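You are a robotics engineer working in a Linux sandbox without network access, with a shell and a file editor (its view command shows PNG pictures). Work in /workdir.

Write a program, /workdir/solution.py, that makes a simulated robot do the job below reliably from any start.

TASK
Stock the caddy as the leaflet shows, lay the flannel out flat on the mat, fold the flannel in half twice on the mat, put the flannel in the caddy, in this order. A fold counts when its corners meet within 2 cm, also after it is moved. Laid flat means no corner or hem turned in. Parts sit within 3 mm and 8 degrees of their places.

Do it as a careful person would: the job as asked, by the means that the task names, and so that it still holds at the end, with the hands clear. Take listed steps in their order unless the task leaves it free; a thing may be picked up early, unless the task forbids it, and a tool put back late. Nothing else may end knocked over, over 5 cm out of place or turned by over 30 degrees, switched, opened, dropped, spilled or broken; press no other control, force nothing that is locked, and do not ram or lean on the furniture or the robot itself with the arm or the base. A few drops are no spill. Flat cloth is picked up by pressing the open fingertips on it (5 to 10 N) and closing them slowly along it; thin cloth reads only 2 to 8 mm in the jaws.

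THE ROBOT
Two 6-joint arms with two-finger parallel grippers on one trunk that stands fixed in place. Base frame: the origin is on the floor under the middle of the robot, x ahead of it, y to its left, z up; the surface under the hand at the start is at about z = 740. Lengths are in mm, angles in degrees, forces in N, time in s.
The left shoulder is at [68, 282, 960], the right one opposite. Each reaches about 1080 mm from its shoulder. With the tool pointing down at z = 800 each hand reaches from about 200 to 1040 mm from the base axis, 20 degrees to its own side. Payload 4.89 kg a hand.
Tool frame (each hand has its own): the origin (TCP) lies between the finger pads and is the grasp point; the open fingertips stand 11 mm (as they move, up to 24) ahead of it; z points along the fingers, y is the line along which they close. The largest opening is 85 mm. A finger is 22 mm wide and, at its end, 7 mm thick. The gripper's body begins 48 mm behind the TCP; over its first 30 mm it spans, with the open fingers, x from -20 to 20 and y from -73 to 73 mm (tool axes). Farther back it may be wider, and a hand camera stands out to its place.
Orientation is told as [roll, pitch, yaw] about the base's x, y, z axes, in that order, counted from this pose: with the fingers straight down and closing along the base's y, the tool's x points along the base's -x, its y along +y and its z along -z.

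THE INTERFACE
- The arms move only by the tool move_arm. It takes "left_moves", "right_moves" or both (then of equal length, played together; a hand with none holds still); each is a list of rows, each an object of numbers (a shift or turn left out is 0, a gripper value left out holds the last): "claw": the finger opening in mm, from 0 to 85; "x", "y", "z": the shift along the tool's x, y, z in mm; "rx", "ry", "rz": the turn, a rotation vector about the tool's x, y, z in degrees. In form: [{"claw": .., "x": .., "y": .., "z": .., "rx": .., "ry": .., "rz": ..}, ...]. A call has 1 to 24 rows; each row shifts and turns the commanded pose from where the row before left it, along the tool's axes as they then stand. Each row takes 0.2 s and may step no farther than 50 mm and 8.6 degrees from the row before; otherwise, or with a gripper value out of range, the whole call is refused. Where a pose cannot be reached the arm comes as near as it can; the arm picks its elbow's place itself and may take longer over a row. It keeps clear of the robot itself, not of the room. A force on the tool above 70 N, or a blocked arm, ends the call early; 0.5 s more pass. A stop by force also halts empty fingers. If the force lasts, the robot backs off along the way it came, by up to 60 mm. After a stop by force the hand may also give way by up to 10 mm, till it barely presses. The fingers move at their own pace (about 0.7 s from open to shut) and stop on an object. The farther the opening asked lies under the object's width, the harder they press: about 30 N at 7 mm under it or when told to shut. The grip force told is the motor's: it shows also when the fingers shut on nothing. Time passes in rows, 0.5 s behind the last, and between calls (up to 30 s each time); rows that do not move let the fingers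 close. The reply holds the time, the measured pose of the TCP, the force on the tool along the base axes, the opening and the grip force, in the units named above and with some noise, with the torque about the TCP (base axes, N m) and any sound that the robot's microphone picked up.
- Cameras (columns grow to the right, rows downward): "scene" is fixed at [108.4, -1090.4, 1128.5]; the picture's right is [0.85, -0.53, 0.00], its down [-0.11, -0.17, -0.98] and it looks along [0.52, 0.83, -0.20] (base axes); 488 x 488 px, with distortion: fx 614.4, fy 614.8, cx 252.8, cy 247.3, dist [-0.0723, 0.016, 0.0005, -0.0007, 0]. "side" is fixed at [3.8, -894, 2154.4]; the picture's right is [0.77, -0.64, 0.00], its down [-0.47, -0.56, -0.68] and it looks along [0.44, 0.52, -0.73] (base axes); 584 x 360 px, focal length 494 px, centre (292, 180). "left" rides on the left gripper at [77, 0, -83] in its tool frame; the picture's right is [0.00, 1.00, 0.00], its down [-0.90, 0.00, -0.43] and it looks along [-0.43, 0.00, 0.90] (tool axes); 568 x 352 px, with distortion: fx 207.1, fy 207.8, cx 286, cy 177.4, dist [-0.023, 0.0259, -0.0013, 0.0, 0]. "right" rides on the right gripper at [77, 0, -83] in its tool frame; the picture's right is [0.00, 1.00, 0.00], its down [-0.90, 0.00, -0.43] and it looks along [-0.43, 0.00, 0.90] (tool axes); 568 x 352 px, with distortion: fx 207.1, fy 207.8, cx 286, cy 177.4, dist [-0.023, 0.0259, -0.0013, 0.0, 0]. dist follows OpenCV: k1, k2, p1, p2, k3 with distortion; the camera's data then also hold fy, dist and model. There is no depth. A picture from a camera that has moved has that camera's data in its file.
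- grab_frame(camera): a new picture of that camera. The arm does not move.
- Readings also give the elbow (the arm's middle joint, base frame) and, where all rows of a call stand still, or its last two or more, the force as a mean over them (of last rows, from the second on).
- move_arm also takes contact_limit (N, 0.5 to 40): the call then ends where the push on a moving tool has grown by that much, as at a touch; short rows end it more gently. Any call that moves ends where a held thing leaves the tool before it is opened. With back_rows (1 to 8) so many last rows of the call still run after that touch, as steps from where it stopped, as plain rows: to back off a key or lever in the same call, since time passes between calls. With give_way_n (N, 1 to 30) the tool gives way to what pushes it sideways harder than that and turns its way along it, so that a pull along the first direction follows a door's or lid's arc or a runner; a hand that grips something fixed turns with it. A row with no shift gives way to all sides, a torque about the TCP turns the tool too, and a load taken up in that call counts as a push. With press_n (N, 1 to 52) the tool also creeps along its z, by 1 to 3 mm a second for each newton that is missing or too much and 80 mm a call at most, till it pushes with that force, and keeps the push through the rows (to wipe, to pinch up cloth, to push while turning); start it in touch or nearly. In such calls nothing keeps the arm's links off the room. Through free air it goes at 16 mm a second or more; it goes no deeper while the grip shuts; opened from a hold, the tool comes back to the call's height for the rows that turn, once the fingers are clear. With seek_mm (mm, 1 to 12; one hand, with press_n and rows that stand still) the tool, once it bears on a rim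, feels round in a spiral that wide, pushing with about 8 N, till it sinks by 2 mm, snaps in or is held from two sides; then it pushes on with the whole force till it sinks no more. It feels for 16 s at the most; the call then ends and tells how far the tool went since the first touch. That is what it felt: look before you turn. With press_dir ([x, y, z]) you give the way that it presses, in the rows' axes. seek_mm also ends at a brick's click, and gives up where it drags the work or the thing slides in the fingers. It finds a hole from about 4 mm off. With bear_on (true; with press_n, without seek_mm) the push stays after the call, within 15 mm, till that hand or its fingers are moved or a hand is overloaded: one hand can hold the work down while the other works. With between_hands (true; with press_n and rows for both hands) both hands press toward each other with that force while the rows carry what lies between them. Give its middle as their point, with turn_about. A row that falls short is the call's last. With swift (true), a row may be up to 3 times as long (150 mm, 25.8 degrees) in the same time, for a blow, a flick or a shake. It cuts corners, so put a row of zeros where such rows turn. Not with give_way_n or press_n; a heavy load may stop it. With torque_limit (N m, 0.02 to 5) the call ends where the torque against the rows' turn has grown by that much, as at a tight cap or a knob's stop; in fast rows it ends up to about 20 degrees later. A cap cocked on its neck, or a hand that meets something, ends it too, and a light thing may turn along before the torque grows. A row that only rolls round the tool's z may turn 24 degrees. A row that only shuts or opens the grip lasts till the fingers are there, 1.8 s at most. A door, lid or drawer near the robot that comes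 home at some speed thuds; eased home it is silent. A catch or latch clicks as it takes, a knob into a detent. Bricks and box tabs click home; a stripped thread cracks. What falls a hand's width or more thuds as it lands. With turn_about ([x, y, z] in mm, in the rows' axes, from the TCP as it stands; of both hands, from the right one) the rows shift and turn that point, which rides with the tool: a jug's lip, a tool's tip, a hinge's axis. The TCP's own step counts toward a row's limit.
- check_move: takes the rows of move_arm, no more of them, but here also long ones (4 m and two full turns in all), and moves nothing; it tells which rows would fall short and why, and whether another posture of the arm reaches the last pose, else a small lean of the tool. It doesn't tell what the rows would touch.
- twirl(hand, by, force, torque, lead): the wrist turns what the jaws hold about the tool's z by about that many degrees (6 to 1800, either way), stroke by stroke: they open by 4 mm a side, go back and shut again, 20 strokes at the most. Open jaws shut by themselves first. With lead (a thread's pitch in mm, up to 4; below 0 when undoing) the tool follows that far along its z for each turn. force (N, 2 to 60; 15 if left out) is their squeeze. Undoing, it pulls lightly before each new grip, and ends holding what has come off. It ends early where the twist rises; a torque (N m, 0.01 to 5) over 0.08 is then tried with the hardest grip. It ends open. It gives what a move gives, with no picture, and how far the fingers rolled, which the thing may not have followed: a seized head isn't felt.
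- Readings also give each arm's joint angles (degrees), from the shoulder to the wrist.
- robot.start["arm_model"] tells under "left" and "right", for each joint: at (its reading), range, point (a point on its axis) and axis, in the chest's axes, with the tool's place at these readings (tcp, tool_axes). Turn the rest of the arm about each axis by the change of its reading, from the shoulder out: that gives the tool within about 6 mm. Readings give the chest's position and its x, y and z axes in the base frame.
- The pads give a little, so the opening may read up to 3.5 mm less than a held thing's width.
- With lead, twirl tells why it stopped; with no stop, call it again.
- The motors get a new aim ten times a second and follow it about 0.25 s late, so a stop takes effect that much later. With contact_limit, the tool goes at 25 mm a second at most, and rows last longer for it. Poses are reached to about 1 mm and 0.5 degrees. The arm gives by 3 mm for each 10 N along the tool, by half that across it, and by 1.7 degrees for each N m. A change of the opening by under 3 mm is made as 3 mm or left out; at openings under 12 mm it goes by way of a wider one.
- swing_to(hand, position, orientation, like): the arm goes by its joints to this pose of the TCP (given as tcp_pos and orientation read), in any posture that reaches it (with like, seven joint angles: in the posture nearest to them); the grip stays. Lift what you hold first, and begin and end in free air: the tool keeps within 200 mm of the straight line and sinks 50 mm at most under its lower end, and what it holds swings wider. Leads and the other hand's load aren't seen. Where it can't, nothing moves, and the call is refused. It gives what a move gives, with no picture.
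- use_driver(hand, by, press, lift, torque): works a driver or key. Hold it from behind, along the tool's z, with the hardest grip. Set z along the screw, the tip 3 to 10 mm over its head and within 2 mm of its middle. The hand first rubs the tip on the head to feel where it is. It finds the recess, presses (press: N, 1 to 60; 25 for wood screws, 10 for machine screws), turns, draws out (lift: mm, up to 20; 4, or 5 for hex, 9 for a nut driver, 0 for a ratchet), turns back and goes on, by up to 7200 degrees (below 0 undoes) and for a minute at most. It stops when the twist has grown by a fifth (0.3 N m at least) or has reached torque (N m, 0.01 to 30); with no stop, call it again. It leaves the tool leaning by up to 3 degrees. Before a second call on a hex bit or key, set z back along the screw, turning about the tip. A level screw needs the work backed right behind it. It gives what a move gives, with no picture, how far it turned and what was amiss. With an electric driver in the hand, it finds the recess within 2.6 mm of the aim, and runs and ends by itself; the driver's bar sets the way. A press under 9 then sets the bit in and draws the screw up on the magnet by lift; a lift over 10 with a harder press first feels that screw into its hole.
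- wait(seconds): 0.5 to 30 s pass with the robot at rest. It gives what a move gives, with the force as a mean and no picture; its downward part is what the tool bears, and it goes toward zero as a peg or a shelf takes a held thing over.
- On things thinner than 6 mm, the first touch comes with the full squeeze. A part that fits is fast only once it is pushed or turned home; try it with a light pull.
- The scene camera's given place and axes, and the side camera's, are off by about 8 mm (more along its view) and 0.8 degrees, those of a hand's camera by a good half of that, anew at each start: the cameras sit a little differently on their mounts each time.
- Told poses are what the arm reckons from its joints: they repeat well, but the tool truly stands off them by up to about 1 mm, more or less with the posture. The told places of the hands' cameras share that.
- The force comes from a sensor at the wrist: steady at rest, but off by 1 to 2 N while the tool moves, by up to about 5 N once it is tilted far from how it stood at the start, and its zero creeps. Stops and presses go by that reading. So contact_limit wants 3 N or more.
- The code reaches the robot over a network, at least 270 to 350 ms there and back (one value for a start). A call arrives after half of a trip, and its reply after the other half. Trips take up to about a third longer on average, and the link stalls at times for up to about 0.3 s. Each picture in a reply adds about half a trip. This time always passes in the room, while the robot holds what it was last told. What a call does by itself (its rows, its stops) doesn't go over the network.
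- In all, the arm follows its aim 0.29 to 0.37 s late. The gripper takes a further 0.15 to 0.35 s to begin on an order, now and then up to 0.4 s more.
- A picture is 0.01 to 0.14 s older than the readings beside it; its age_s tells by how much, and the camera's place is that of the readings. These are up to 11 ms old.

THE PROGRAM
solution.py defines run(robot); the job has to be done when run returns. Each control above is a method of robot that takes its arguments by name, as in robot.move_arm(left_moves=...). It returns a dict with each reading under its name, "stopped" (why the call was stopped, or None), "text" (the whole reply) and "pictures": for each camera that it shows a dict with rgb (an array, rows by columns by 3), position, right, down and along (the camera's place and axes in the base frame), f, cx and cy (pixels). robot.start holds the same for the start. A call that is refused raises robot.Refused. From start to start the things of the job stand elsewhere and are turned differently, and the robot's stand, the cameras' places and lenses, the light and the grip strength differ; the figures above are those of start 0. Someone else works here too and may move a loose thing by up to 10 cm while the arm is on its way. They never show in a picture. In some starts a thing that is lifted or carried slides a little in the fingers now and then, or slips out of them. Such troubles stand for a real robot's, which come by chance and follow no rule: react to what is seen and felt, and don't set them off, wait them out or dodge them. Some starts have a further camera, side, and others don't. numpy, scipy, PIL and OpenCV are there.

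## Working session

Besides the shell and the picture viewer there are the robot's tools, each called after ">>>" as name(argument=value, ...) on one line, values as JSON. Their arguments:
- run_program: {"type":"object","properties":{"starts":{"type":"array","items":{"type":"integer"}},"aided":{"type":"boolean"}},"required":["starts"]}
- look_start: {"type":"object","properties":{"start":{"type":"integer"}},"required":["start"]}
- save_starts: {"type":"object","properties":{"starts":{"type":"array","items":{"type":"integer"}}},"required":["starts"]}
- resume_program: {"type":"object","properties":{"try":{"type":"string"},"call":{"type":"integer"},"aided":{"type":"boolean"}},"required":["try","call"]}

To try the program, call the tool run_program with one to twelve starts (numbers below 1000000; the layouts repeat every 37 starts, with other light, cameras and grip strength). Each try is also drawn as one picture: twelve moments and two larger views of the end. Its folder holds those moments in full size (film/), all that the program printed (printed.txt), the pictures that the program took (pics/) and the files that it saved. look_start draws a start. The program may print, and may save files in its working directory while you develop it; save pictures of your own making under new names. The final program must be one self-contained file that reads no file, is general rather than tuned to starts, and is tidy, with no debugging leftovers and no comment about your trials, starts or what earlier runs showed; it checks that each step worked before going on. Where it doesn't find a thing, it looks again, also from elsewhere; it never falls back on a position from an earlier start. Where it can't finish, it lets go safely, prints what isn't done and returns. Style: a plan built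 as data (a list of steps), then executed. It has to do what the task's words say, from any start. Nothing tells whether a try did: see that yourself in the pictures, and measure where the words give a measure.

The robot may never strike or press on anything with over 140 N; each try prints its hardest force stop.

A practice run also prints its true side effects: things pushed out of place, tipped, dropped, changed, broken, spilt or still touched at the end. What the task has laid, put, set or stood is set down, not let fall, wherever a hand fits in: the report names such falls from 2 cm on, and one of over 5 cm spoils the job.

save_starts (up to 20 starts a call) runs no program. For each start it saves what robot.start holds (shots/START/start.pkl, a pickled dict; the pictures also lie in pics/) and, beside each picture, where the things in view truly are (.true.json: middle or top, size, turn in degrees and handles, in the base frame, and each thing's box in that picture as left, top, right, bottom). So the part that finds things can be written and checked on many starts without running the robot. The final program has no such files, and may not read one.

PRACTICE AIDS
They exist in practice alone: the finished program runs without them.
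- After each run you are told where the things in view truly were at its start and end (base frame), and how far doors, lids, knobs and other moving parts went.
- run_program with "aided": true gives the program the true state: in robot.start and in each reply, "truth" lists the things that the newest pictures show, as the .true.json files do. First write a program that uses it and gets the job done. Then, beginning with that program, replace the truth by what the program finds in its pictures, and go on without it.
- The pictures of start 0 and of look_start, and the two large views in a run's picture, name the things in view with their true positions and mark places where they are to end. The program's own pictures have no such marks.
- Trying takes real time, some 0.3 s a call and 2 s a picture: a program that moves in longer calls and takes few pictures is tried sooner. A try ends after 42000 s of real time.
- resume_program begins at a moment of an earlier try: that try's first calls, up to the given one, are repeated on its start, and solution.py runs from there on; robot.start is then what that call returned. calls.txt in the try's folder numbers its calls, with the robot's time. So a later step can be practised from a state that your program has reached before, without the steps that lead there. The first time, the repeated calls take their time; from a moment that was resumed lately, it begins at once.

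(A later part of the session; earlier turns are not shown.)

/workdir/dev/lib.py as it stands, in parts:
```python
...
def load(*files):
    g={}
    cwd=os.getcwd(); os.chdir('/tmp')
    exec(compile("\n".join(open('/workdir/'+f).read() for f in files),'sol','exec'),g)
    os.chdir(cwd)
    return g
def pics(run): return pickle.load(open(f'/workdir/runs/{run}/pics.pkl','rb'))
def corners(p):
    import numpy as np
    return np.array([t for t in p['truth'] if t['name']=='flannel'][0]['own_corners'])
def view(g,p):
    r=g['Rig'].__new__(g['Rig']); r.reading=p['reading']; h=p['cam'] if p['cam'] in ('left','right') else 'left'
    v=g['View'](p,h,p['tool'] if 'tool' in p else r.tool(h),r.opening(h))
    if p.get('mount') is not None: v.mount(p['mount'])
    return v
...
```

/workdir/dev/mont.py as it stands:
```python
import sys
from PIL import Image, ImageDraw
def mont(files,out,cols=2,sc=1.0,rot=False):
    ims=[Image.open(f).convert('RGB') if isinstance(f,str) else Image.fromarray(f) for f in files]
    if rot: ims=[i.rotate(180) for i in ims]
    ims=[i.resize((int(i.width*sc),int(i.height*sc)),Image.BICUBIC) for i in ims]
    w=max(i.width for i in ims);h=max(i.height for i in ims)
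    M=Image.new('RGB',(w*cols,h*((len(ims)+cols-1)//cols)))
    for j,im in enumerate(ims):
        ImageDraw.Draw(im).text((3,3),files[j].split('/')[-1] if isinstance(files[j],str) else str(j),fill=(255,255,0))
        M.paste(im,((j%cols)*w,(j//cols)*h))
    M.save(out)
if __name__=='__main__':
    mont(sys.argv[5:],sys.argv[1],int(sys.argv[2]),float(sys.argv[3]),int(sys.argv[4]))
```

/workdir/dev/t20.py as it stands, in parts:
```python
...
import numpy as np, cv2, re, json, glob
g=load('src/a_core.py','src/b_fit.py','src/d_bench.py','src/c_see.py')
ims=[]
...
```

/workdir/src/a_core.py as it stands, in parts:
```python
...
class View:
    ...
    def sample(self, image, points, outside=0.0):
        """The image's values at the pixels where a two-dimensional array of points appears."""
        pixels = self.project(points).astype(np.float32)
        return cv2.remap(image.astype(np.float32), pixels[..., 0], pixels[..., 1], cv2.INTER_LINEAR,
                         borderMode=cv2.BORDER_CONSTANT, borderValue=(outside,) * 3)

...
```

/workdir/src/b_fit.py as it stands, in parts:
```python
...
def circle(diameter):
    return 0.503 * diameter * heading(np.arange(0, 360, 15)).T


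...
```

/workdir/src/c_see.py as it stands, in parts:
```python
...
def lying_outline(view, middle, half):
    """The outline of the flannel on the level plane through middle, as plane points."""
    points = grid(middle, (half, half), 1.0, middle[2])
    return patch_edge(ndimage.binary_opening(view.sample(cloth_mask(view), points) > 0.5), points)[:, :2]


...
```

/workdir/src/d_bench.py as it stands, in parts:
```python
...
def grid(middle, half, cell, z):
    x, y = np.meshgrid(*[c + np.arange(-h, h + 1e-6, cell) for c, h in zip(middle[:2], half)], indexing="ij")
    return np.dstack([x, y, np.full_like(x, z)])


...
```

```bash
cd /workdir; cat src/b_fit.py; cat dev/pq.py dev/lib.py dev/exp6.py; cat dev/lg.sh; cat dev/t10.py
```

```text
# ---------------------------------------------------------------- fitting shapes to pictures
# A shape is an array with a row for each point on its edges: the point, the edge's direction, the normals of the two
# faces that meet there, and whether the edge shows also when both of them face the camera.

def edge(start, end, spacing, first, second, crease=False):
    along = np.subtract(end, start)
    count = int(round(norm(along) / spacing))
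    points = start + np.outer((np.arange(count) + 0.5) / max(count, 1), along)
    return np.column_stack([points, np.tile([*unit(along), *first, *second, crease], (count, 1))])


def prism(corners, bottom, top, spacing, crease=False):
    """The upright prism over a polygon that runs anticlockwise."""
    ends = np.roll(corners, -1, axis=0)
    normals = [at_height(-across(unit(b - a)), 0) for a, b in zip(corners, ends)]
    edges = []
    for k, (a, b) in enumerate(zip(corners, ends)):
        edges += [edge(at_height(a, top), at_height(b, top), spacing, UP, normals[k], crease),
                  edge(at_height(a, bottom), at_height(b, bottom), spacing, -UP, normals[k]),
                  edge(at_height(a, bottom), at_height(a, top), 1.5 * spacing, normals[k - 1], normals[k])]
    return np.vstack(edges)


def rectangle(middle, size, chamfer):
    x, y = np.array(size) / 2
    return middle + np.array([(x, chamfer - y), (x, y - chamfer), (x - chamfer, y), (chamfer - x, y),
                              (-x, y - chamfer), (-x, chamfer - y), (chamfer - x, -y), (x - chamfer, -y)])


def circle(diameter):
    return 0.503 * diameter * heading(np.arange(0, 360, 15)).T


def marking(corners, z):
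    """The border of a patch, or of a hole, in a level surface."""
    shape = prism(corners, z - 1, z, 4.0, crease=True)
    shape[:, 9:12] *= -1
    return shape[shape[:, 8] == 1]


def placed(points, place):
    """Plane points given in a thing's own frame, in the base frame."""
    return place[:2] + np.asarray(points, float) @ np.array([heading(place[2]), heading(place[2] + 90)])


class Block(NamedTuple):
    """The room that a thing takes up: an upright box, grown sideways by the rounding."""
    place: np.ndarray
    size: tuple
    top: float
    rounding: float = 0.0
    bottom: float = 0.0

    def local(self, points):
        return (points[..., :2] - self.place[:2]) @ np.array([heading(self.place[2]), heading(self.place[2] + 90)]).T

    def gap(self, points):
        """How far the points lie outside its footprint (negative inside)."""
        beyond = np.abs(self.local(points)) - np.array(self.size) / 2
        return norm(np.maximum(beyond, 0)) + np.minimum(beyond.max(axis=-1), 0) - self.rounding

    def hides(self, eye, points):
        half = np.array(self.size) / 2 + self.rounding
        start = np.concatenate([self.local(points), points[..., 2:]], axis=-1)
        ray = at_height(self.local(eye), eye[2]) - start + 1e-6
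        low, high = (np.array([*-half, self.bottom]) - start) / ray, (np.array([*half, self.top - 0.5]) - start) / ray
        return np.maximum(np.minimum(low, high).max(axis=-1), 0) < np.maximum(low, high).min(axis=-1)


def in_sight(view, points, blocks):
    shown = view.shows(points)
    for block in blocks:
        shown &= ~block.hides(view.position, points)
    return shown


def visible_edges(view, shape, own, blocks):
    """The part of a shape, which stands in the frame own, that shows as edges in this view."""
    toward = carried(np.linalg.inv(own), view.position) - shape[:, :3]
    first, second = ((toward * shape[:, k:k + 3]).sum(axis=1) > 0 for k in (6, 9))
    shape = shape[(first != second) | (first & (shape[:, 12] > 0))]
    return shape[in_sight(view, carried(own, shape[:, :3]), blocks)]


def find_edges(view, shape, own, search):
    """For each edge point: the nearby edge in the picture, the direction across it, and how clear it is (0 to 1)."""
    pixels = view.project(carried(own, shape[:, :3]))
    along, outward = (view.project(carried(own, shape[:, :3] + shape[:, k:k + 3])) - pixels for k in (3, 9))
    crossing = across(along.T).T / np.maximum(norm(along), 1e-9)[:, None]
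    crossing *= np.sign((crossing * outward).sum(axis=1, keepdims=True))
    steps = np.arange(-search - 1, search + 1.1, 0.5)
    strength = view.edge_strength((pixels[:, None] + steps[:, None] * crossing[:, None]).astype(np.float32))
    best = np.clip(np.argmax(strength * np.exp(-0.5 * (steps / search) ** 2), axis=1), 1, len(steps) - 2)
    before, peak, after = (strength[np.arange(len(best)), best + k] for k in (-1, 0, 1))
    offset = steps[best] + 0.5 * np.clip(0.5 * (after - before) / np.maximum(2 * peak - before - after, 1e-6), -1, 1)
    return pixels + offset[:, None] * crossing, crossing, np.clip(peak - 0.6, 0, 1) * (np.abs(offset) < search)


def fit(sights, start, spread, searches, blocks=()):
    """Tune the values until the shapes lie on the pictures' edges; sights(values) lists (view, shape, frame).

    Returns the values and the share of the visible points that met an edge."""
    values, spread = np.array(start, float), np.array(spread, float)

    def misses(trial):
        pixels = np.vstack([view.project(carried(own, shape[:, :3])) for (view, _, own), shape in zip(sights(trial), shown)])
        return np.clip(((pixels - goals) * crossings).sum(axis=1), -25, 25)

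    for search in searches:
        shown = [visible_edges(*sight, blocks) for sight in sights(values)]
        marks = [find_edges(view, shape, own, search) for (view, _, own), shape in zip(sights(values), shown) if len(shape)]
        if sum(map(len, shown)) < 10:
            return values, 0.0
        goals, crossings, weights = map(np.concatenate, zip(*marks))
        values = optimize.least_squares(lambda trial: np.concatenate([weights * misses(trial), (trial - start) / spread]),
                                        values, loss="cauchy", f_scale=search / 4, x_scale=spread, max_nfev=12).x
    return values, np.mean(weights * (np.abs(misses(values)) < 1.0))


class Silhouette(View):
    """A view that tells for each pixel how surely (0 to 1) it lies outside a thing."""

    def __init__(self, view, outside):
        self.__dict__.update(vars(view))
        self.outside = np.clip(outside, 0, 1).astype(np.float32)

    def edge_strength(self, lines):
        return np.maximum(40 * slopes(self.outside, lines), 0)


class FingerView(View):
    """The mean of a hand's pictures, in which only its fingers stay sharp; places are in the tool's frame."""

    def __init__(self, views):
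        self.__dict__.update(vars(views[0]))
        self.rgb = 80 * np.log(np.mean([view.rgb for view in views], axis=0) + 20)
        eyes = np.array([np.linalg.inv(view.tool) @ view.told for view in views])
        self.told = frame(eyes[:, :3, 3].mean(axis=0), Rotation.from_matrix(eyes[:, :3, :3]).mean().as_matrix())

    def shows(self, points):
        return np.ones(len(points), bool)

    def pads(self):
        """The outline of both finger pads against the background."""
        inner, tip, half = self.opening / 2 - 0.9, tip_ahead(self.opening) - 0.3, 9.4
        lines = (((-half, inner, tip - 27), (-half, inner, tip - 4), 2.0), ((-7.5, inner, tip), (7.5, inner, tip), 1.25),
                 ((half, inner + 1, tip), (half, inner + 2, tip), 0.17))
        return np.vstack([edge(np.multiply(a, mirror), np.multiply(b, mirror), spacing, UP, -UP)
                          for a, b, spacing in lines for mirror in ((1, 1, 1), (1, -1, 1))])
# usage: pq.py out-cols scale crop run:idx,idx run:idx ...   (crop: c = centre crop, f = full)
import sys,pickle
sys.path.insert(0,'/workdir/dev')
from mont import mont
import numpy as np
from PIL import Image, ImageDraw
cols,sc,crop=int(sys.argv[1]),float(sys.argv[2]),sys.argv[3]
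ims=[]
for a in sys.argv[4:]:
    run,idx=a.split(':')
    P=pickle.load(open(f'/workdir/runs/{run}/pics.pkl','rb'))
    I=[]
    for t in idx.split(','):
        if '-' in t[1:]: x,y=t.split('-'); I+=list(range(int(x),int(y)+1))
        else: I.append(int(t))
    for i in I:
        if i>=len(P): continue
        im=Image.fromarray(P[i]['rgb'])
        if P[i]['cam'] in('left','right'):
            im=im.rotate(180)
            if crop=='c': im=im.crop((142,50,422,270))
        elif crop=='c': im=im.crop((130,120,410,340))
        else: im=im.crop((0,60,488,412))
        ImageDraw.Draw(im).text((3,im.size[1]-12),f"{run[8:]} {i} {P[i]['cam']}",fill=(255,60,60))
        ims.append(np.array(im))
mont(ims,'/workdir/v/a.png',cols,sc)
import os,sys,pickle
sys.path.insert(0,'/workdir/dev')
from mont import mont
def load(*files):
    g={}
    cwd=os.getcwd(); os.chdir('/tmp')
    exec(compile("\n".join(open('/workdir/'+f).read() for f in files),'sol','exec'),g)
    os.chdir(cwd)
    return g
def pics(run): return pickle.load(open(f'/workdir/runs/{run}/pics.pkl','rb'))
def corners(p):
    import numpy as np
    return np.array([t for t in p['truth'] if t['name']=='flannel'][0]['own_corners'])
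def view(g,p):
    r=g['Rig'].__new__(g['Rig']); r.reading=p['reading']; h=p['cam'] if p['cam'] in ('left','right') else 'left'
    v=g['View'](p,h,p['tool'] if 'tool' in p else r.tool(h),r.opening(h))
    if p.get('mount') is not None: v.mount(p['mount'])
    return v
def true(P):
    T={}
    for p in P:
        for t in p['truth'] or []: T.setdefault(t['name'],[]); (t not in T[t['name']]) and T[t['name']].append(t)
    return T


def truth_of(rig, cam="left"):
    rig.look(cam)
    fl = [t for t in _PICS[-1]["truth"] if t["name"] == "flannel"]
    return np.array(fl[0]["own_corners"]) if fl else None


def named(cs):
    return [c[:2].astype(float) for c in (cs[np.argmin(cs @ [1, 1, 0])], cs[np.argmin(cs @ [1, -1, 0])], cs[np.argmax(cs @ [1, -1, 0])], cs[np.argmax(cs @ [1, 1, 0])])]


def run(robot):
    robot.start.update(robot.wait(seconds=0.5))
    try:
        job(Rig(robot))
    finally:
        pickle.dump(_PICS, open("pics.pkl", "wb"))


def trial(rig, name, p, along, inward, outer, inner, yaw0, force=7.0, steps=(), hand="left", hold=6):
    """outer, inner: pad faces, measured inward from the hem"""
    log("TRIAL", name, outer, inner, force)
    W = inner - outer
    yaw = yaw0 + wrap(bearing(along) - yaw0, 180)
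    def at(p, rise): return pose(at_height(p + (inner + outer) / 2 * inward, 745 + tip_ahead(W) + rise), yaw)
    rig.move({hand: [at_least(rig.aim[hand], 830), at(p, 60)]}, claw={hand: W})
    rig.grip({hand: [85]})
    o = lying_outline(rig.look(hand), at_height(p, 744), 90)
    near = o[(np.abs((o - p) @ along) < 8) & (norm(o - p) < 30)]
    p = p + np.median((near - p) @ inward) * inward
    rig.move({hand: [at(p, 45), at(p, 35), at(p, 25), at(p, 12), at(p, 4)]}, claw={hand: W})
    for w in steps:
        rig.grip({hand: [w + (W - w) * (w == steps[0])] * 3 + [w]} if w == steps[0] else {hand: [w, w]}, press_n=force)
        rig.look(hand)
    rig.grip({hand: [0, 0] if steps else [W, W, W, W / 2, 0, 0]}, press_n=force)
    rig.look(hand)
    q = rig.aim[hand]
    rig.move({hand: [shifted(q, 25 * UP), shifted(q, at_height(25 * inward, 50))]})
    log("HELD", name, rig.opening(hand))
    if rig.opening(hand) > 0.6:
        rig.robot.wait(seconds=hold)
        rig.look(hand)
        rig.move({hand: [shifted(q, at_height(-3 * inward, 5))]}, step=25)
    rig.grip({hand: [30]})
    rig.move({hand: [shifted(q, 50 * UP)]}, claw={hand: 85} if 0 else None)
    return truth_of(rig, hand)


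def job(rig):
    rig.mounts["left"] = np.array([7.46, 2.62, -0.79, 0.47, -0.32, 0.49])
    rig.grip({"left": [40], "right": [40]})
    rig.move({"left": [shifted(rig.aim["left"], (-20, 20, 60))], "right": [shifted(rig.aim["right"], (-20, -20, 80))]})
    rig.move({"right": [pose((560, -200, 950))]})
    nr, nl, fr, fl = named(truth_of(rig))
    X, Y = np.eye(2)
    nr, nl, fr, fl = named(trial(rig, "a", nr + 9 * X, X, Y, -4, 30, 0, steps=(26, 18, 10)))
    nr, nl, fr, fl = named(trial(rig, "b", 0.6 * nr + 0.4 * fr, X, Y, -4, 20, 0))
    nr, nl, fr, fl = named(trial(rig, "c", 0.3 * nr + 0.7 * fr, X, Y, -4, 42, 0, steps=(34, 22, 10)))
    nr, nl, fr, fl = named(trial(rig, "d", 0.6 * nl + 0.4 * fl, X, -Y, 5, 45, 0))
    nr, nl, fr, fl = named(trial(rig, "e", 0.3 * nl + 0.7 * fl, X, -Y, -4, 28, 0, force=4.0))
    rig.move({"left": [pose((790, 290, 1000))]}, claw={"left": 85})
    rig.look("left")
#!/bin/bash
# compact stocking log
grep -E "STOCK|held|SHORT|off |caddy|check|NOT|LOST|ASTRAY|left the" runs/$1/log.txt | cut -c1-${2:-210}
from lib import *
g=load('src/a_core.py','src/b_fit.py','src/d_bench.py'); LG=[]; g['log']=lambda *a: LG.append(a); globals().update(g)
import time
def survey(P):
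    V=[view(g,p) for p in P[:14]]; F=[FingerView([v for v in V if v.hand==h]) for h in HANDS]
    B=Bench(); mounts,B.mat,B.caddy=calibrate(V,F,footprint(V,MAT_SIZE),footprint(V,CADDY_SIZE))
    for v in V: v.mount(mounts[v.hand])
    B.learn_table(V); B.read_rack(V); return B,V,mounts
def report(B,p,ok,T):
    if not ok: print('   MISSED',p.kind.name,[(a[0][3:7],a[2],round(a[3],2),np.round(a[4],2).tolist()) for a in LG]); return
    e=min(((norm(p.place[:2]-t['centre'][:2]),t) for n in T for t in T[n] if n[:3]==p.kind.name[:3] and 'caddy' not in n),key=lambda r:r[0])
    m=[a for a in LG if 'match' in a[0]]; b=max(m,key=lambda a:a[3]); c=[a for a in LG if 'cand' in a[0]]
    print(' |',p.kind.name[:3],p.stance,f"c{c[0][3]:.2f} n{len(m)} q{b[3]:.2f}/{b[4]:.2f} e{e[0]:.1f}",'' if p.kind is DRUM else round(wrap(p.place[2]-e[1]['yaw']-90,360 if p.kind is POT else 180)),end='')
if __name__=='__main__':
  for r in sys.argv[1:]:
    P=pics(r); T=true(P[:14]); t=time.time()
    B,V,_=survey(P); print(r,round(LG[-1][1],2),B.caddy,round(time.time()-t),end='')
    for p in B.parts:
        LG.clear(); report(B,p,B.search(p,[v for v in V if v.hand=='right'],(830,-200),(280,420)),T)
    print(' ',round(time.time()-t))
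```

View /workdir/runs/016_start3/film.png

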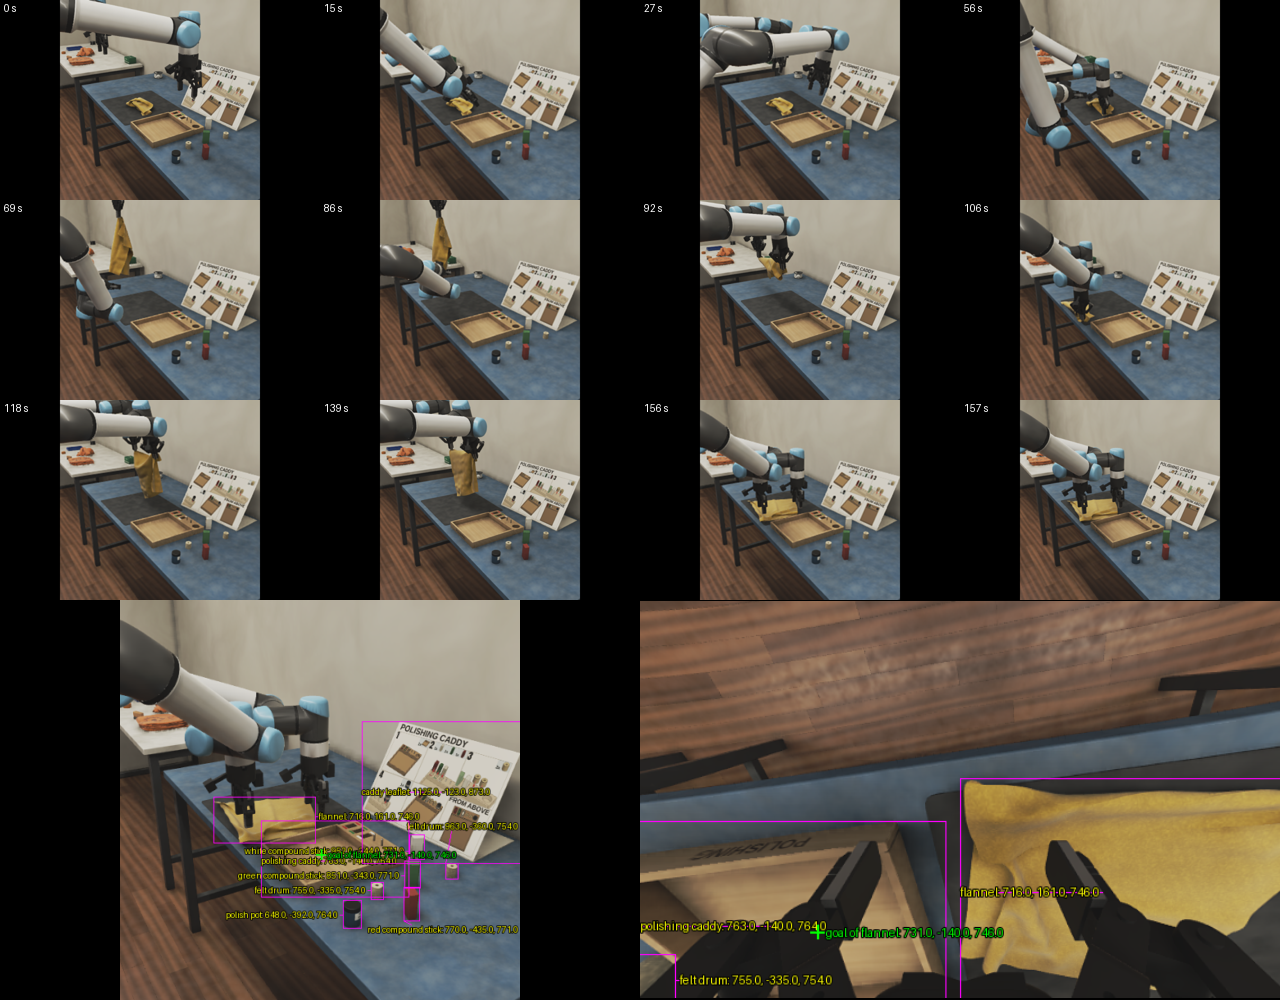

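```bash
cd /workdir; sed -n 283,303p src/d_bench.py; sed -n 1,40p src/e_stock.py; ls runs | tr '\n' ' '; cat runs/016_start3/log.txt | cut -c1-230 | tail -n +32 | head -90
```

```text
    def search(self, part, views, middle, half):
        """Look for the part, standing or lying, in this stretch of the table; False if it is not there."""
        kind, points, best = part.kind, grid(middle, half, 3.0, 0.0), (0.55,)
        for stance in range(2 if kind.round else 3):
            for spot in self.candidates(part, views, points, stance):
                middle = at_height(spot, TABLE + 25)
                nearest = sorted(views, key=lambda view: norm(view.position - middle) + 1e3 * (not view.shows(middle)))[:4]
                turns = (0, 180) if stance and kind is POT else (0,) if kind.round or stance else (0, 45, 90, 135)
                for yaw in spot[2] + np.array(turns):
                    guess = at_height(spot[:2] - np.mean(kind.core) * heading(yaw) * (stance > 0), yaw)
                    best = max(best, (*self.match(part, nearest, guess, stance), stance), key=lambda result: result[0])
                if best[0] > 0.8:
                    break
            if best[0] > 0.8:
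                break
        if len(best) > 1:
            _, part.place, part.level, part.stance = best
            if kind is POT and part.stance == 0:
                self.read_label(part, views)
        return len(best) > 1


# ---------------------------------------------------------------- planning grasps

JAW_PLAY, RELEASE_PLAY = 12.0, 4.0
TILTS = (0, 8, 16, 24, 32, 45, 58, 90)
REGRASP_SPOT = (-50.0, 0.0)


class Hold(NamedTuple):
    """How a hand holds a part: the tool's frame in the part's frame, and the width between the pads."""
    hand: str
    grip: np.ndarray
    width: float

    def pose(self, part_frame):
        return pose_of(part_frame @ self.grip)


class Goal(NamedTuple):
    """Where a part is to be set down: a spot of the caddy, the level of its foot, its stance and the rim it has to pass."""
    spot: tuple
    level: float
    stance: int
    rim: float

    def place(self, bench):
        return bench.in_caddy(self.spot) + [0, 0, -90 * (self.stance > 0)]


@lru_cache
def hand_points(width, play):
    """Points on the outside of the gripper and its camera, in the tool's frame."""
    tip, inner = tip_ahead(width), (width + play) / 2
    profile = ((0, 7, 11), (6, 10, 7), (11, 13.5, 7), (20, 7, 11), (25, 13.5, 7), (38, 15, 14), (48, 22, 14))
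    points = [(x, y, tip - back) for back, thick, half in profile for x in (-half, 0, half) for y in (inner, inner + thick)]
    points += [(x, y, z) for x in (-20, 0, 20) for y in np.linspace(0, 52 + inner / 2, 6) for z in (-48, -78)]
    points += [(x, y, -110) for x, y in 45 * heading(np.arange(0, 181, 30)).T]
    points += [(84 + x, y, -90 + z) for x, z in 26 * heading(np.arange(0, 360, 45)).T for y in (0, 20)]
    return np.vstack([points, np.array(points) * [1, -1, 1]])
003_start0 004_start0 005_start0 005_start10 005_start4 005_start5 006_start0 006_start10 006_start11 006_start14 006_start2 006_start20 006_start22 006_start5 007_start0 007_start1 007_start14 007_start17 007_start3 007_start8 008_start1 009_start1 010_start1 011_start1 012_start0 012_start14 012_start20 012_start22 012_start3 012_start8 013_start0 013_start1 013_start15 013_start22 013_start24 013_start3 014_start0 014_start1 014_start14 014_start15 014_start22 014_start24 015_start0 015_start1 015_start13 015_start14 015_start15 015_start18 015_start2 015_start22 015_start24 015_start25 015_start6 015_start8 016_start0 016_start1 016_start13 016_start14 016_start17 016_start18 016_start2 016_start24 016_start3 016_start5 016_start8 016_start9 017_start1    match green stick 0 0.99 0.77 [849.4, -343.6, 143.5]
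   match green stick 0 0.4 0.67 [850.1, -341.7, 206.9]
   match green stick 0 0.39 0.61 [844.9, -344.5, 258.5]
   match green stick 0 0.98 0.77 [849.4, -343.6, 323.4]
   candidate white stick 0 0.35 [1056. -324.   90.]
   candidate white stick 0 0.34 [ 951. -246.   90.]
   candidate white stick 0 0.18 [1035. -213.    0.]
   match white stick 0 0.36 0.89 [1066.4, -325.3, 70.1]
   match white stick 0 0.4 0.91 [1067.4, -325.0, 110.7]
   match white stick 0 0.32 0.9 [1060.7, -321.8, 171.6]
   match white stick 0 0.35 0.88 [1065.6, -325.3, 238.7]
   match white stick 0 0.57 0.8 [949.6, -245.4, 97.1]
   match white stick 0 0.93 0.78 [950.5, -244.8, 151.2]
   match white stick 0 0.94 0.78 [950.5, -244.8, 151.2]
   match white stick 0 0.43 0.79 [950.7, -247.1, 202.9]
   candidate felt drum 0 0.67 [ 753. -336.    0.]
   candidate felt drum 0 0.53 [ 960. -360.    0.]
   candidate felt drum 0 0.22 [ 969. -255.    0.]
   match felt drum 0 0.96 0.8 [754.1, -335.2, 0.0]
   candidate felt drum 0 0.53 [ 960. -360.    0.]
   candidate felt drum 0 0.22 [ 969. -255.    0.]
   candidate felt drum 0 0.14 [ 759. -354.    0.]
   match felt drum 0 0.99 0.81 [961.9, -360.6, -0.0]
   candidate polish pot 0 0.66 [ 648. -393.    0.]
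   candidate polish pot 0 0.18 [ 786. -618.    0.]
   candidate polish pot 0 0.16 [627.   0.   0.]
   match polish pot 0 0.87 0.79 [647.1, -392.1, -0.0]
   label 113.59
   t 42.8 w 23 n 16   L [ 748.   204.7 1111.8   -0.2    0.    -0.2] F[ 0.   0.4 -0.4] o85.2 g0.1 R [574.  135.2 924.8  46.2  49.7  47.2] F[-1.   1.1 -2.2] o85.2 g0.0
   pic 14 left [[806, 266, 753], [748, 191, 743], [727, 62, 743], [804, 160, 743]] 800.0 0.18
   pic 15 right [[806, 266, 753], [748, 191, 743], [727, 62, 743], [804, 160, 743]] 800.0 0.18
   t 46.0 w 3 n 6   R [513.6 -85.1 963.8  46.3  49.7  47. ] F[-0.7  1.2 -1.8] o85.2 g0.1
heap [[749.2549438476562, 269.4811096191406], [786.2549438476562, 55.48112106323242]] [743.3  57.5] [0.1 1. ]
   t 48.4 w 4 n 7   L [744.1  59.8 842.6   0.    0.1  -6.5] F[0.3 0.2 0.3] o85.2 g0.0
   pic 16 left [[806, 266, 753], [748, 191, 743], [727, 62, 743], [804, 160, 743]] 800.0 0.18
   t 51.1 w 4 n 3   L [737.1  64.2 803.7   0.1  -0.   -6.5] F[-0.1  0.   0.3] o31.2 g0.2
   t 53.2 w 12 n 1 {'contact_limit': 5.0}  L [737.2  64.2 773.2   0.1   0.1  -6.5] F[-0.1  0.2  0.2] o31.2 g0.1
   t 56.1 w 41 n 6 {'press_n': 7.0, 'press_dir': [-0.0, -0.0, 1.0000000000000002]}  L [738.5  64.7 771.3   0.4   0.1  -6.3] F[2.3 2.8 8.1] o2.0 g42.1
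   pic 17 left [[806, 265, 752], [748, 191, 743], [727, 62, 743], [804, 160, 743]] 798.0 0.19
   t 57.7 w 21 n 1   L [737.9  64.1 807.7  -0.2  -0.2  -6.7] F[ 0.2 -0.2 -0.6] o2.0 g41.1
   t 61.4 w 44 n 13   L [ 694.3  258.  1290.7   -0.3    0.1  -60.3] F[ 0.1 -0.6 -0.8] o2.0 g41.3
   ASTRAY left [ 690.   260.  1294.1    0.     0.   -60. ] ["left joints allow a turn about the tool's z of: [110.0, -230.0]"]
   t 63.6 w 20 n 6   R [574.6 136.2 924.7  46.2  50.1  47.2] F[-0.9  1.1 -1.7] o85.2 g0.0
   t 65.5 w 15 n 5   L [ 694.4  258.7 1290.5   -0.3    0.1  -60.2] F[-0.3 -0.3 -0.5] o2.0 g41.6
   pic 18 right [[752, 217, 918], [664, 270, 946], [647, 267, 1187], [653, 239, 1125]] 1276.0 0.1
   t 69.4 w 27 n 12   L [ 694.4  258.6 1290.6   -0.2   -0.1   -0.2] F[-0.3  0.1 -0.4] o2.0 g41.8
   pic 19 right [[755, 289, 918], [668, 236, 946], [667, 220, 1183], [689, 215, 1126]] 1276.0 0.11
   t 73.2 w 28 n 12   L [ 694.4  258.5 1290.7   -0.1   -0.1   59.9] F[-0.2  0.2 -0.5] o2.0 g41.7
   pic 20 right [[692, 322, 918], [700, 221, 946], [717, 217, 1179], [730, 233, 1125]] 1276.0 0.1
tail [  48.2   26.8 -331.6] 1.99 [np.float64(35.0), np.float64(9.013878188659968), np.float64(26.004807247891733)] 32.0 336.2
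   t 76.7 w 24 n 10   L [ 694.5  258.4 1290.3   -0.2    0.    15.2] F[ 0.2  0.  -0.7] o2.0 g41.5
   pic 21 right [[736, 303, 917], [674, 222, 947], [682, 212, 1179], [702, 214, 1125]] 1275.0 0.1
tail again [-1.1  1.3 -0.7] 8.0
   t 80.0 w 23 n 9   R [727.4 290.8 937.9  46.3  50.1  47.1] F[-1.6  0.8 -1.6] o50.4 g0.0
   pic 22 right [[738, 330, 922], [709, 271, 947], [684, 214, 1177], [705, 217, 1123]] 1275.0 0.11
   t 86.4 w 66 n 1   R [727.5 290.7 937.8  46.3  50.1  47.1] F[-1.7  0.8 -1.8] o2.0 g9.9
   pic 23 right [[754, 334, 925], [710, 272, 950], [676, 216, 1179], [696, 217, 1125]] 1275.0 0.11
   t 88.1 w 17 n 1   R [726.7 291.2 958.1  46.   49.7  47.2] F[-1.2  0.9 -2.5] o2.0 g9.9
   t 92.1 w 58 n 15   L [ 724.3  360.9 1046.    -0.2   -0.1   15.1] F[ 0.  -2.3  0.6] o2.0 g41.5 R [ 720.3   30.1 1046.2    9.8    6.5   49.9] F[-0.1  2.6 -0.4] o2.0 g10.0
   pic 24 scene [[722, 48, 998], [730, 43, 1026], [769, 301, 937], [760, 282, 898]] 1068.0 0.17
lay 260.0 328.91 [np.float64(0.0), np.float64(12.0)]
   t 96.2 w 56 n 13   L [593.5 361.2 786.4  -0.2  -0.1  15.2] F[ 0.6 -1.4  0.2] o2.0 g42.1 R [593.9  32.7 787.2   0.1  -0.2  50. ] F[0.3 1.5 0.3] o2.0 g9.7
   t 98.0 w 23 n 1   L [593.6 361.  786.5  -0.2  -0.1  15.2] F[ 0.6 -0.2  0.2] o44.4 g0.0
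   t 99.4 w 17 n 2   L [593.6 361.7 846.5  -0.2  -0.1  15.2] F[ 0.1 -0.1 -0.7] o44.4 g0.0
   t 102.2 w 35 n 9   L [ 747.7  205.9 1111.2   -0.5    0.     0. ] F[-0.3  0.  -0.3] o85.2 g0.2
   pic 25 left [[613, 41, 743], [588, 54, 742], [700, 305, 745], [741, 293, 751]] 806.0 0.36
next [742.  291.5] 298.33 54.96 69.13
   t 105.9 w 65 n 11   L [741.3 283.6 828.8   0.1  -0.   69.1] F[-0.2  0.2  0.1] o85.2 g0.0
   pic 26 left [[613, 41, 743], [588, 54, 742], [700, 305, 745], [741, 293, 751]] 806.0 0.36
corner left [742.  291.5] [744.3 296.9] -110.87
   t 108.3 w 36 n 5   L [742.  287.8 774.5   0.1   0.2  69.1] F[-0.2  0.2  0.2] o24.4 g0.1
   t 111.2 w 51 n 6 {'press_n': 7.0}  L [741.9 287.6 767.7  -0.    0.2  69.1] F[-1.8  0.1  7.2] o0.8 g41.9
   pic 27 left [[613, 41, 743], [588, 54, 742], [707, 301, 745], [743, 290, 750]] 806.0 0.37
   t 112.9 w 24 n 1   L [741.8 287.7 776.8  -0.    0.2  69.1] F[-0.2 -0.1 -0.8] o0.8 g42.3
   t 115.9 w 46 n 10   R [ 635.6   53.2 1086.5    0.    -0.1   50. ] F[0.  0.4 0.1] o2.0 g9.7 L [ 703.9  286.8 1093.3    0.1    0.3   75. ] F[-0.1 -0.2 -0.9] o0.8 g42.0
   t 117.9 w 26 n 5   L [ 796.3  281.9 1093.9    8.    -1.2   89.8] F[-0.2 -0.4  0. ] o0.8 g42.2 R [ 790.6   25.7 1094.1   23.5   14.7   49.9] F[-1.2  1.   0. ] o2.0 g9.8
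   t 119.4 w 21 n 3   L [ 796.2  281.9 1093.8    8.    -1.2   89.8] F[-0.4 -0.2 -0.1] o0.8 g41.9 R [ 790.4   25.8 1093.6   23.7   14.7   49.9] F[-0.7  1.  -0.4] o2.0 g9.9
stretch 250.0 0.0
   t 121.0 w 20 n 3   L [ 796.4  287.1 1093.9    8.    -1.2   89.8] F[ 0.  -0.7  0.1] o0.8 g42.0 R [ 790.4   25.8 1093.6   23.7   14.7   49.9] F[-0.6  0.9 -0.2] o2.0 g10.1
stretch 255.0 0.2
   t 122.5 w 20 n 3   L [ 795.8  292.2 1093.5    8.    -1.2   89.8] F[ 0.  -0.6  0.2] o0.8 g41.7 R [ 790.4   25.8 1093.6   23.7   14.7   49.9] F[-1.1  0.6 -0.4] o2.0 g9.9
stretch 260.0 -0.0
   t 124.1 w 19 n 3   L [ 796.4  296.5 1093.9    8.    -1.2   89.8] F[ 0.2 -0.6  0.3] o0.8 g42.2 R [ 790.4   25.8 1093.6   23.7   14.7   49.9] F[-0.6  0.7 -0.2] o2.0 g9.8
stretch 265.0 0.05
   t 125.7 w 21 n 3   L [ 796.5  302.  1093.3    8.    -1.2   89.8] F[-0.1 -0.6  0.3] o0.8 g41.6 R [ 790.4   25.8 1093.6   23.7   14.7   49.9] F[-0.7  0.8 -0.2] o2.0 g10.1
stretch 270.0 0.1
   t 127.3 w 19 n 3   L [ 796.   307.3 1093.3    8.    -1.2   89.8] F[-0.2 -0.7  0.2] o0.8 g41.6 R [ 790.4   25.8 1093.6   23.7   14.7   49.9] F[-0.7  0.9 -0.1] o2.0 g9.8
stretch 275.0 0.2
   t 129.1 w 20 n 3   L [ 796.4  311.5 1093.1    8.    -1.2   89.8] F[-0.2 -0.7  0.3] o0.8 g42.0 R [ 790.4   25.8 1093.6   23.7   14.7   49.9] F[-0.9  1.  -0.4] o2.0 g9.9
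stretch 280.0 0.25
```

```bash
cd /workdir; for s in 0 1 2 5 8 9 13 14 18 24; do echo "== $s"; grep -E "^   pic (1[4-9]|2[0-9]|3[0-9])|^tail \[|^next|^lay|MISH" runs/016_start$s/log.txt | awk '/pic (14|19|24|25) /||!/pic/' | cut -c1-125; done
```

```text
== 0
   pic 14 left [[791, 393, 751], [718, 330, 743], [642, 215, 743], [773, 291, 744]] 803.0 0.18
   pic 19 right [[743, 261, 1262], [707, 290, 1025], [667, 240, 868], [710, 246, 968]] 1276.0 0.1
tail [ -20.8  -15.8 -387.8] 1.91 [np.float64(9.01387818865999), np.float64(24.005207768315515), np.float64(21.99999999999997)
   pic 24 scene [[767, 489, 1011], [731, 319, 883], [712, 115, 1027], [725, 228, 980]] 1062.0 0.16
lay 260.0 379.62 [np.float64(0.0), np.float64(22.0)]
   pic 25 left [[621, 527, 753], [750, 347, 750], [584, 117, 775], [673, 237, 743]] 803.0 0.37
next [748.9 345.6] 265.23 54.02 52.76
MISHAP run:1503 < spread:1427 < pinch:1284 < carry:1255
== 1
   pic 14 left [[851, 435, 763], [825, 343, 743], [818, 210, 743], [904, 341, 743]] 807.0 0.18
   pic 19 right [[746, 265, 1269], [714, 265, 1021], [693, 234, 869], [706, 236, 965]] 1276.0 0.11
tail [  -8.5  -18.4 -387.8] 1.32 [np.float64(27.999999999999982), np.float64(21.005951537600044), np.float64(9.00000000000000
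   pic 24 scene [[816, 527, 1019], [782, 328, 843], [766, 122, 1016], [776, 268, 851]] 1066.0 0.14
lay 260.0 379.84 [np.float64(0.0), np.float64(30.0)]
   pic 25 left [[671, 549, 744], [801, 333, 749], [635, 121, 762], [821, 277, 743]] 803.0 0.48
next [819.2 272.3] 226.24 38.09 36.37
MISHAP run:1503 < spread:1427 < pinch:1284 < carry:1255
== 2
   pic 14 left [[810, 418, 760], [731, 365, 743], [647, 274, 743], [788, 316, 743]] 809.0 0.18
MISHAP run:1503 < spread:1421 < lift_heap:1320 < carry:1255
== 5
   pic 14 left [[819, 372, 752], [745, 318, 743], [708, 209, 743], [783, 252, 743]] 812.0 0.16
   pic 19 right [[743, 257, 1267], [685, 290, 1019], [708, 236, 865], [718, 236, 964]] 1276.0 0.1
tail [  16.9  -24.5 -388.3] 3.23 [np.float64(30.000000000000043), np.float64(15.000000000000014), np.float64(18.0000000000000
   pic 24 scene [[774, 504, 1015], [732, 310, 853], [712, 113, 1008], [732, 225, 900]] 1068.0 0.15
lay 260.0 364.49 [np.float64(0.0), np.float64(22.0)]
   pic 25 left [[628, 526, 750], [762, 323, 747], [580, 111, 757], [749, 244, 743]] 806.0 0.44
next [752.2 286.7] 222.22 36.64 66.2
MISHAP run:1503 < spread:1427 < pinch:1284 < carry:1255
== 8
   pic 14 left [[884, 495, 754], [864, 398, 743], [881, 261, 743], [936, 411, 743]] 810.0 0.18
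MISHAP run:1503 < spread:1421 < lift_heap:1320 < carry:1255
== 9
   pic 14 left [[840, 364, 758], [801, 284, 743], [810, 167, 743], [872, 275, 750]] 802.0 0.16
   pic 19 right [[662, 226, 871], [718, 292, 958], [645, 251, 1224], [731, 242, 1044]] 1269.0 0.1
tail [ -28.1  -38.2 -386.1] 4.56 [np.float64(15.008331019803586), np.float64(19.999999999999968), np.float64(27.9999999999999
   pic 24 scene [[720, 25, 1019], [763, 169, 854], [683, 388, 1035], [729, 251, 854]] 1067.0 0.16
lay 260.0 382.94 [np.float64(0.0), np.float64(12.0)]
   pic 25 left [[589, 25, 762], [787, 194, 743], [553, 368, 719], [759, 276, 758]] 807.0 0.46
next [787.4 198.5] 254.19 38.33 47.3
MISHAP run:1503 < spread:1427 < pinch:1284 < carry:1255
== 13
   pic 14 left [[904, 370, 755], [834, 307, 743], [782, 199, 743], [887, 265, 743]] 813.0 0.17
   pic 19 right [[725, 212, 870], [745, 253, 979], [681, 266, 1232], [773, 293, 1036]] 1277.0 0.09
tail [  32.4  -35.7 -387.1] 4.21 [np.float64(14.999999999999956), np.float64(13.00961183125765), np.float64(27.00462923278153
   pic 24 scene [[758, 66, 1032], [831, 248, 835], [749, 444, 1000], [773, 274, 872]] 1065.0 0.19
lay 260.0 383.13 [np.float64(0.0), np.float64(26.0)]
   pic 25 left [[635, 70, 781], [846, 230, 769], [617, 436, 741], [814, 287, 744]] 804.0 0.44
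next [857.1 235.6] 263.06 35.4 36.27
MISHAP run:1503 < spread:1427 < pinch:1284 < carry:1255
== 14
   pic 14 left [[814, 535, 763], [750, 480, 743], [666, 360, 743], [806, 437, 743]] 808.0 0.19
MISHAP run:1503 < spread:1421 < lift_heap:1320 < carry:1255
== 18
   pic 14 left [[884, 381, 751], [803, 327, 743], [726, 231, 743], [853, 276, 743]] 809.0 0.18
MISHAP run:1503 < spread:1421 < lift_heap:1320 < carry:1255
== 24
   pic 14 left [[908, 401, 755], [866, 321, 743], [844, 182, 743], [934, 304, 743]] 801.0 0.18
MISHAP run:1503 < spread:1421 < lift_heap:1320 < carry:1255
```

```bash
cd /workdir; python dev/pq.py 5 1.0 c 016_start0:18-20,24,25 016_start1:18-20,24,25 016_start5:18-20,24,25 016_start9:18-20,24,25 016_start13:18-20,24,25
```

```text
(no output)
```

View /workdir/v/a.png

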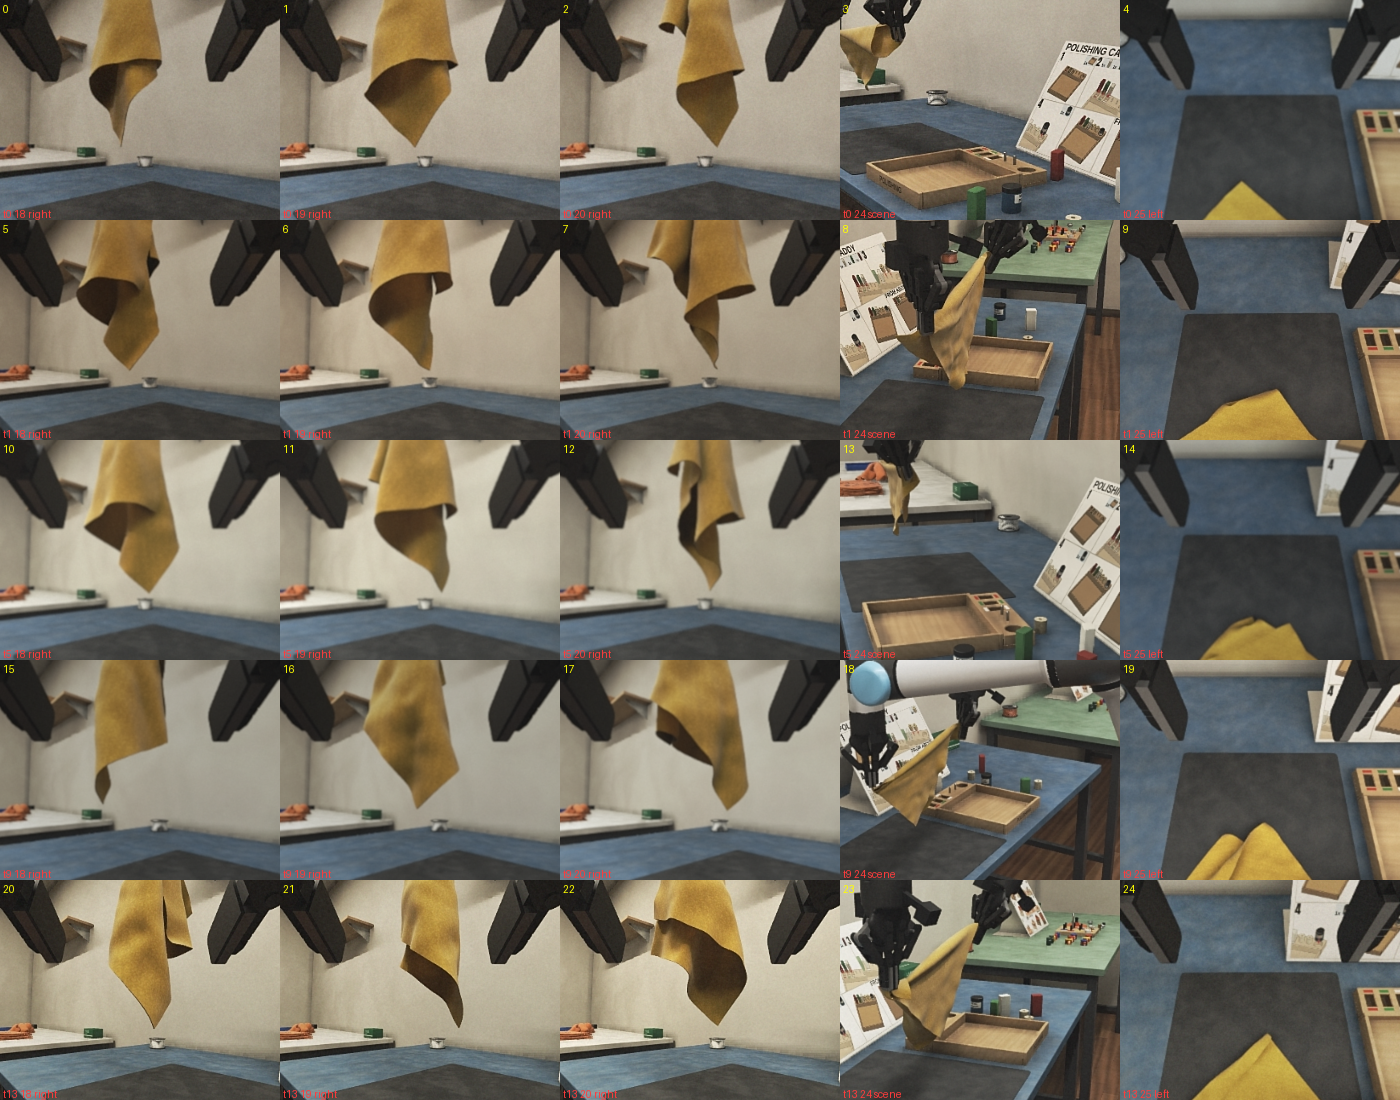

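```bash
cd /workdir/dev; cat t20.py; cat > t23.py <<'E'
from lib import *
import numpy as np, cv2
g=load('src/a_core.py','src/b_fit.py','src/d_bench.py','src/c_see.py'); globals().update(g)
ims=[]
for a in sys.argv[3:]:
    r,ii=a.split(':')
    P=pics(r)
    for i in map(int,ii.split(',')):
        if i>=len(P): continue
        v=view(g,P[i]); 
        try: c=corners(P[i])
        except Exception: c=None
        half=int(sys.argv[2])
        o=lying_outline(v,np.array([800,280,745.]),330); m=(o.min(0)+o.max(0))/2
        pts=grid(m,(half,half),1.0,745.)
        im=v.sample(v.rgb,pts)[::-1,::-1]
        im=np.ascontiguousarray(np.clip(im*230/np.percentile(im[...,0],99),0,255).astype(np.uint8))
        if c is not None:
            for k,p in enumerate(c):
                q=v.position+(p-v.position)*(745-v.position[2])/(p[2]-v.position[2])
                u=(int(half-(q[1]-m[1])),int(half-(q[0]-m[0])))
                cv2.circle(im,u,2,(255,0,0),-1); cv2.putText(im,f"{k}:{int(p[2]-743)}",(u[0]+3,u[1]-3),0,0.35,(0,255,255),1)
        cv2.putText(im,f"{r[9:]}/{i}",(3,2*half-5),0,0.4,(255,255,255),1)
        ims.append(im)
mont(ims,'/workdir/v/a.png',int(sys.argv[1]),1.0)
E
python t23.py 4 160 $(for s in 0 1 2 3 5 8 9 13 14 18 24; do echo 016_start$s:14; done)
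```

```text
from lib import *
import numpy as np, cv2, re, json, glob
g=load('src/a_core.py','src/b_fit.py','src/d_bench.py','src/c_see.py')
ims=[]
for s in (0,1,2,6,8,13,14,15,18,22,24,25):
    run=f'015_start{s}'
    P=pics(run)[:14]
    cal=eval(re.search(r'calibration \S+ (\[.*\])',open(f'../runs/{run}/log.txt').read()).group(1))
    T=json.load(open(sorted(glob.glob(f'../shots/{s}/pics/*scene.true.json'))[0])); T=T if isinstance(T,list) else T.get('things',T)
    fl=[t for t in T if t['name']=='flannel'][0]
    v=view(g,P[12]); v.mount(np.array(cal[:6]))
    pts=g['grid'](fl['centre'],(150,150),0.9,748.)
    im=v.sample(v.rgb,pts)[::-1,::-1].clip(0,255).astype(np.uint8).copy()
    for c in fl['own_corners']:
        c=np.array(c); p=v.on_plane(v.project(c),np.array([0,0,748.]))
        i=(150-(p[0]-fl['centre'][0]))/0.9; j=(150-(p[1]-fl['centre'][1]))/0.9
        cv2.circle(im,(int(j),int(i)),4,(255,0,0),1); cv2.putText(im,str(int(c[2]-742)),(int(j)+5,int(i)),0,0.4,(255,255,255),1)
    ims.append(im)
mont(ims,'../v/a.png',4,1.0)
```

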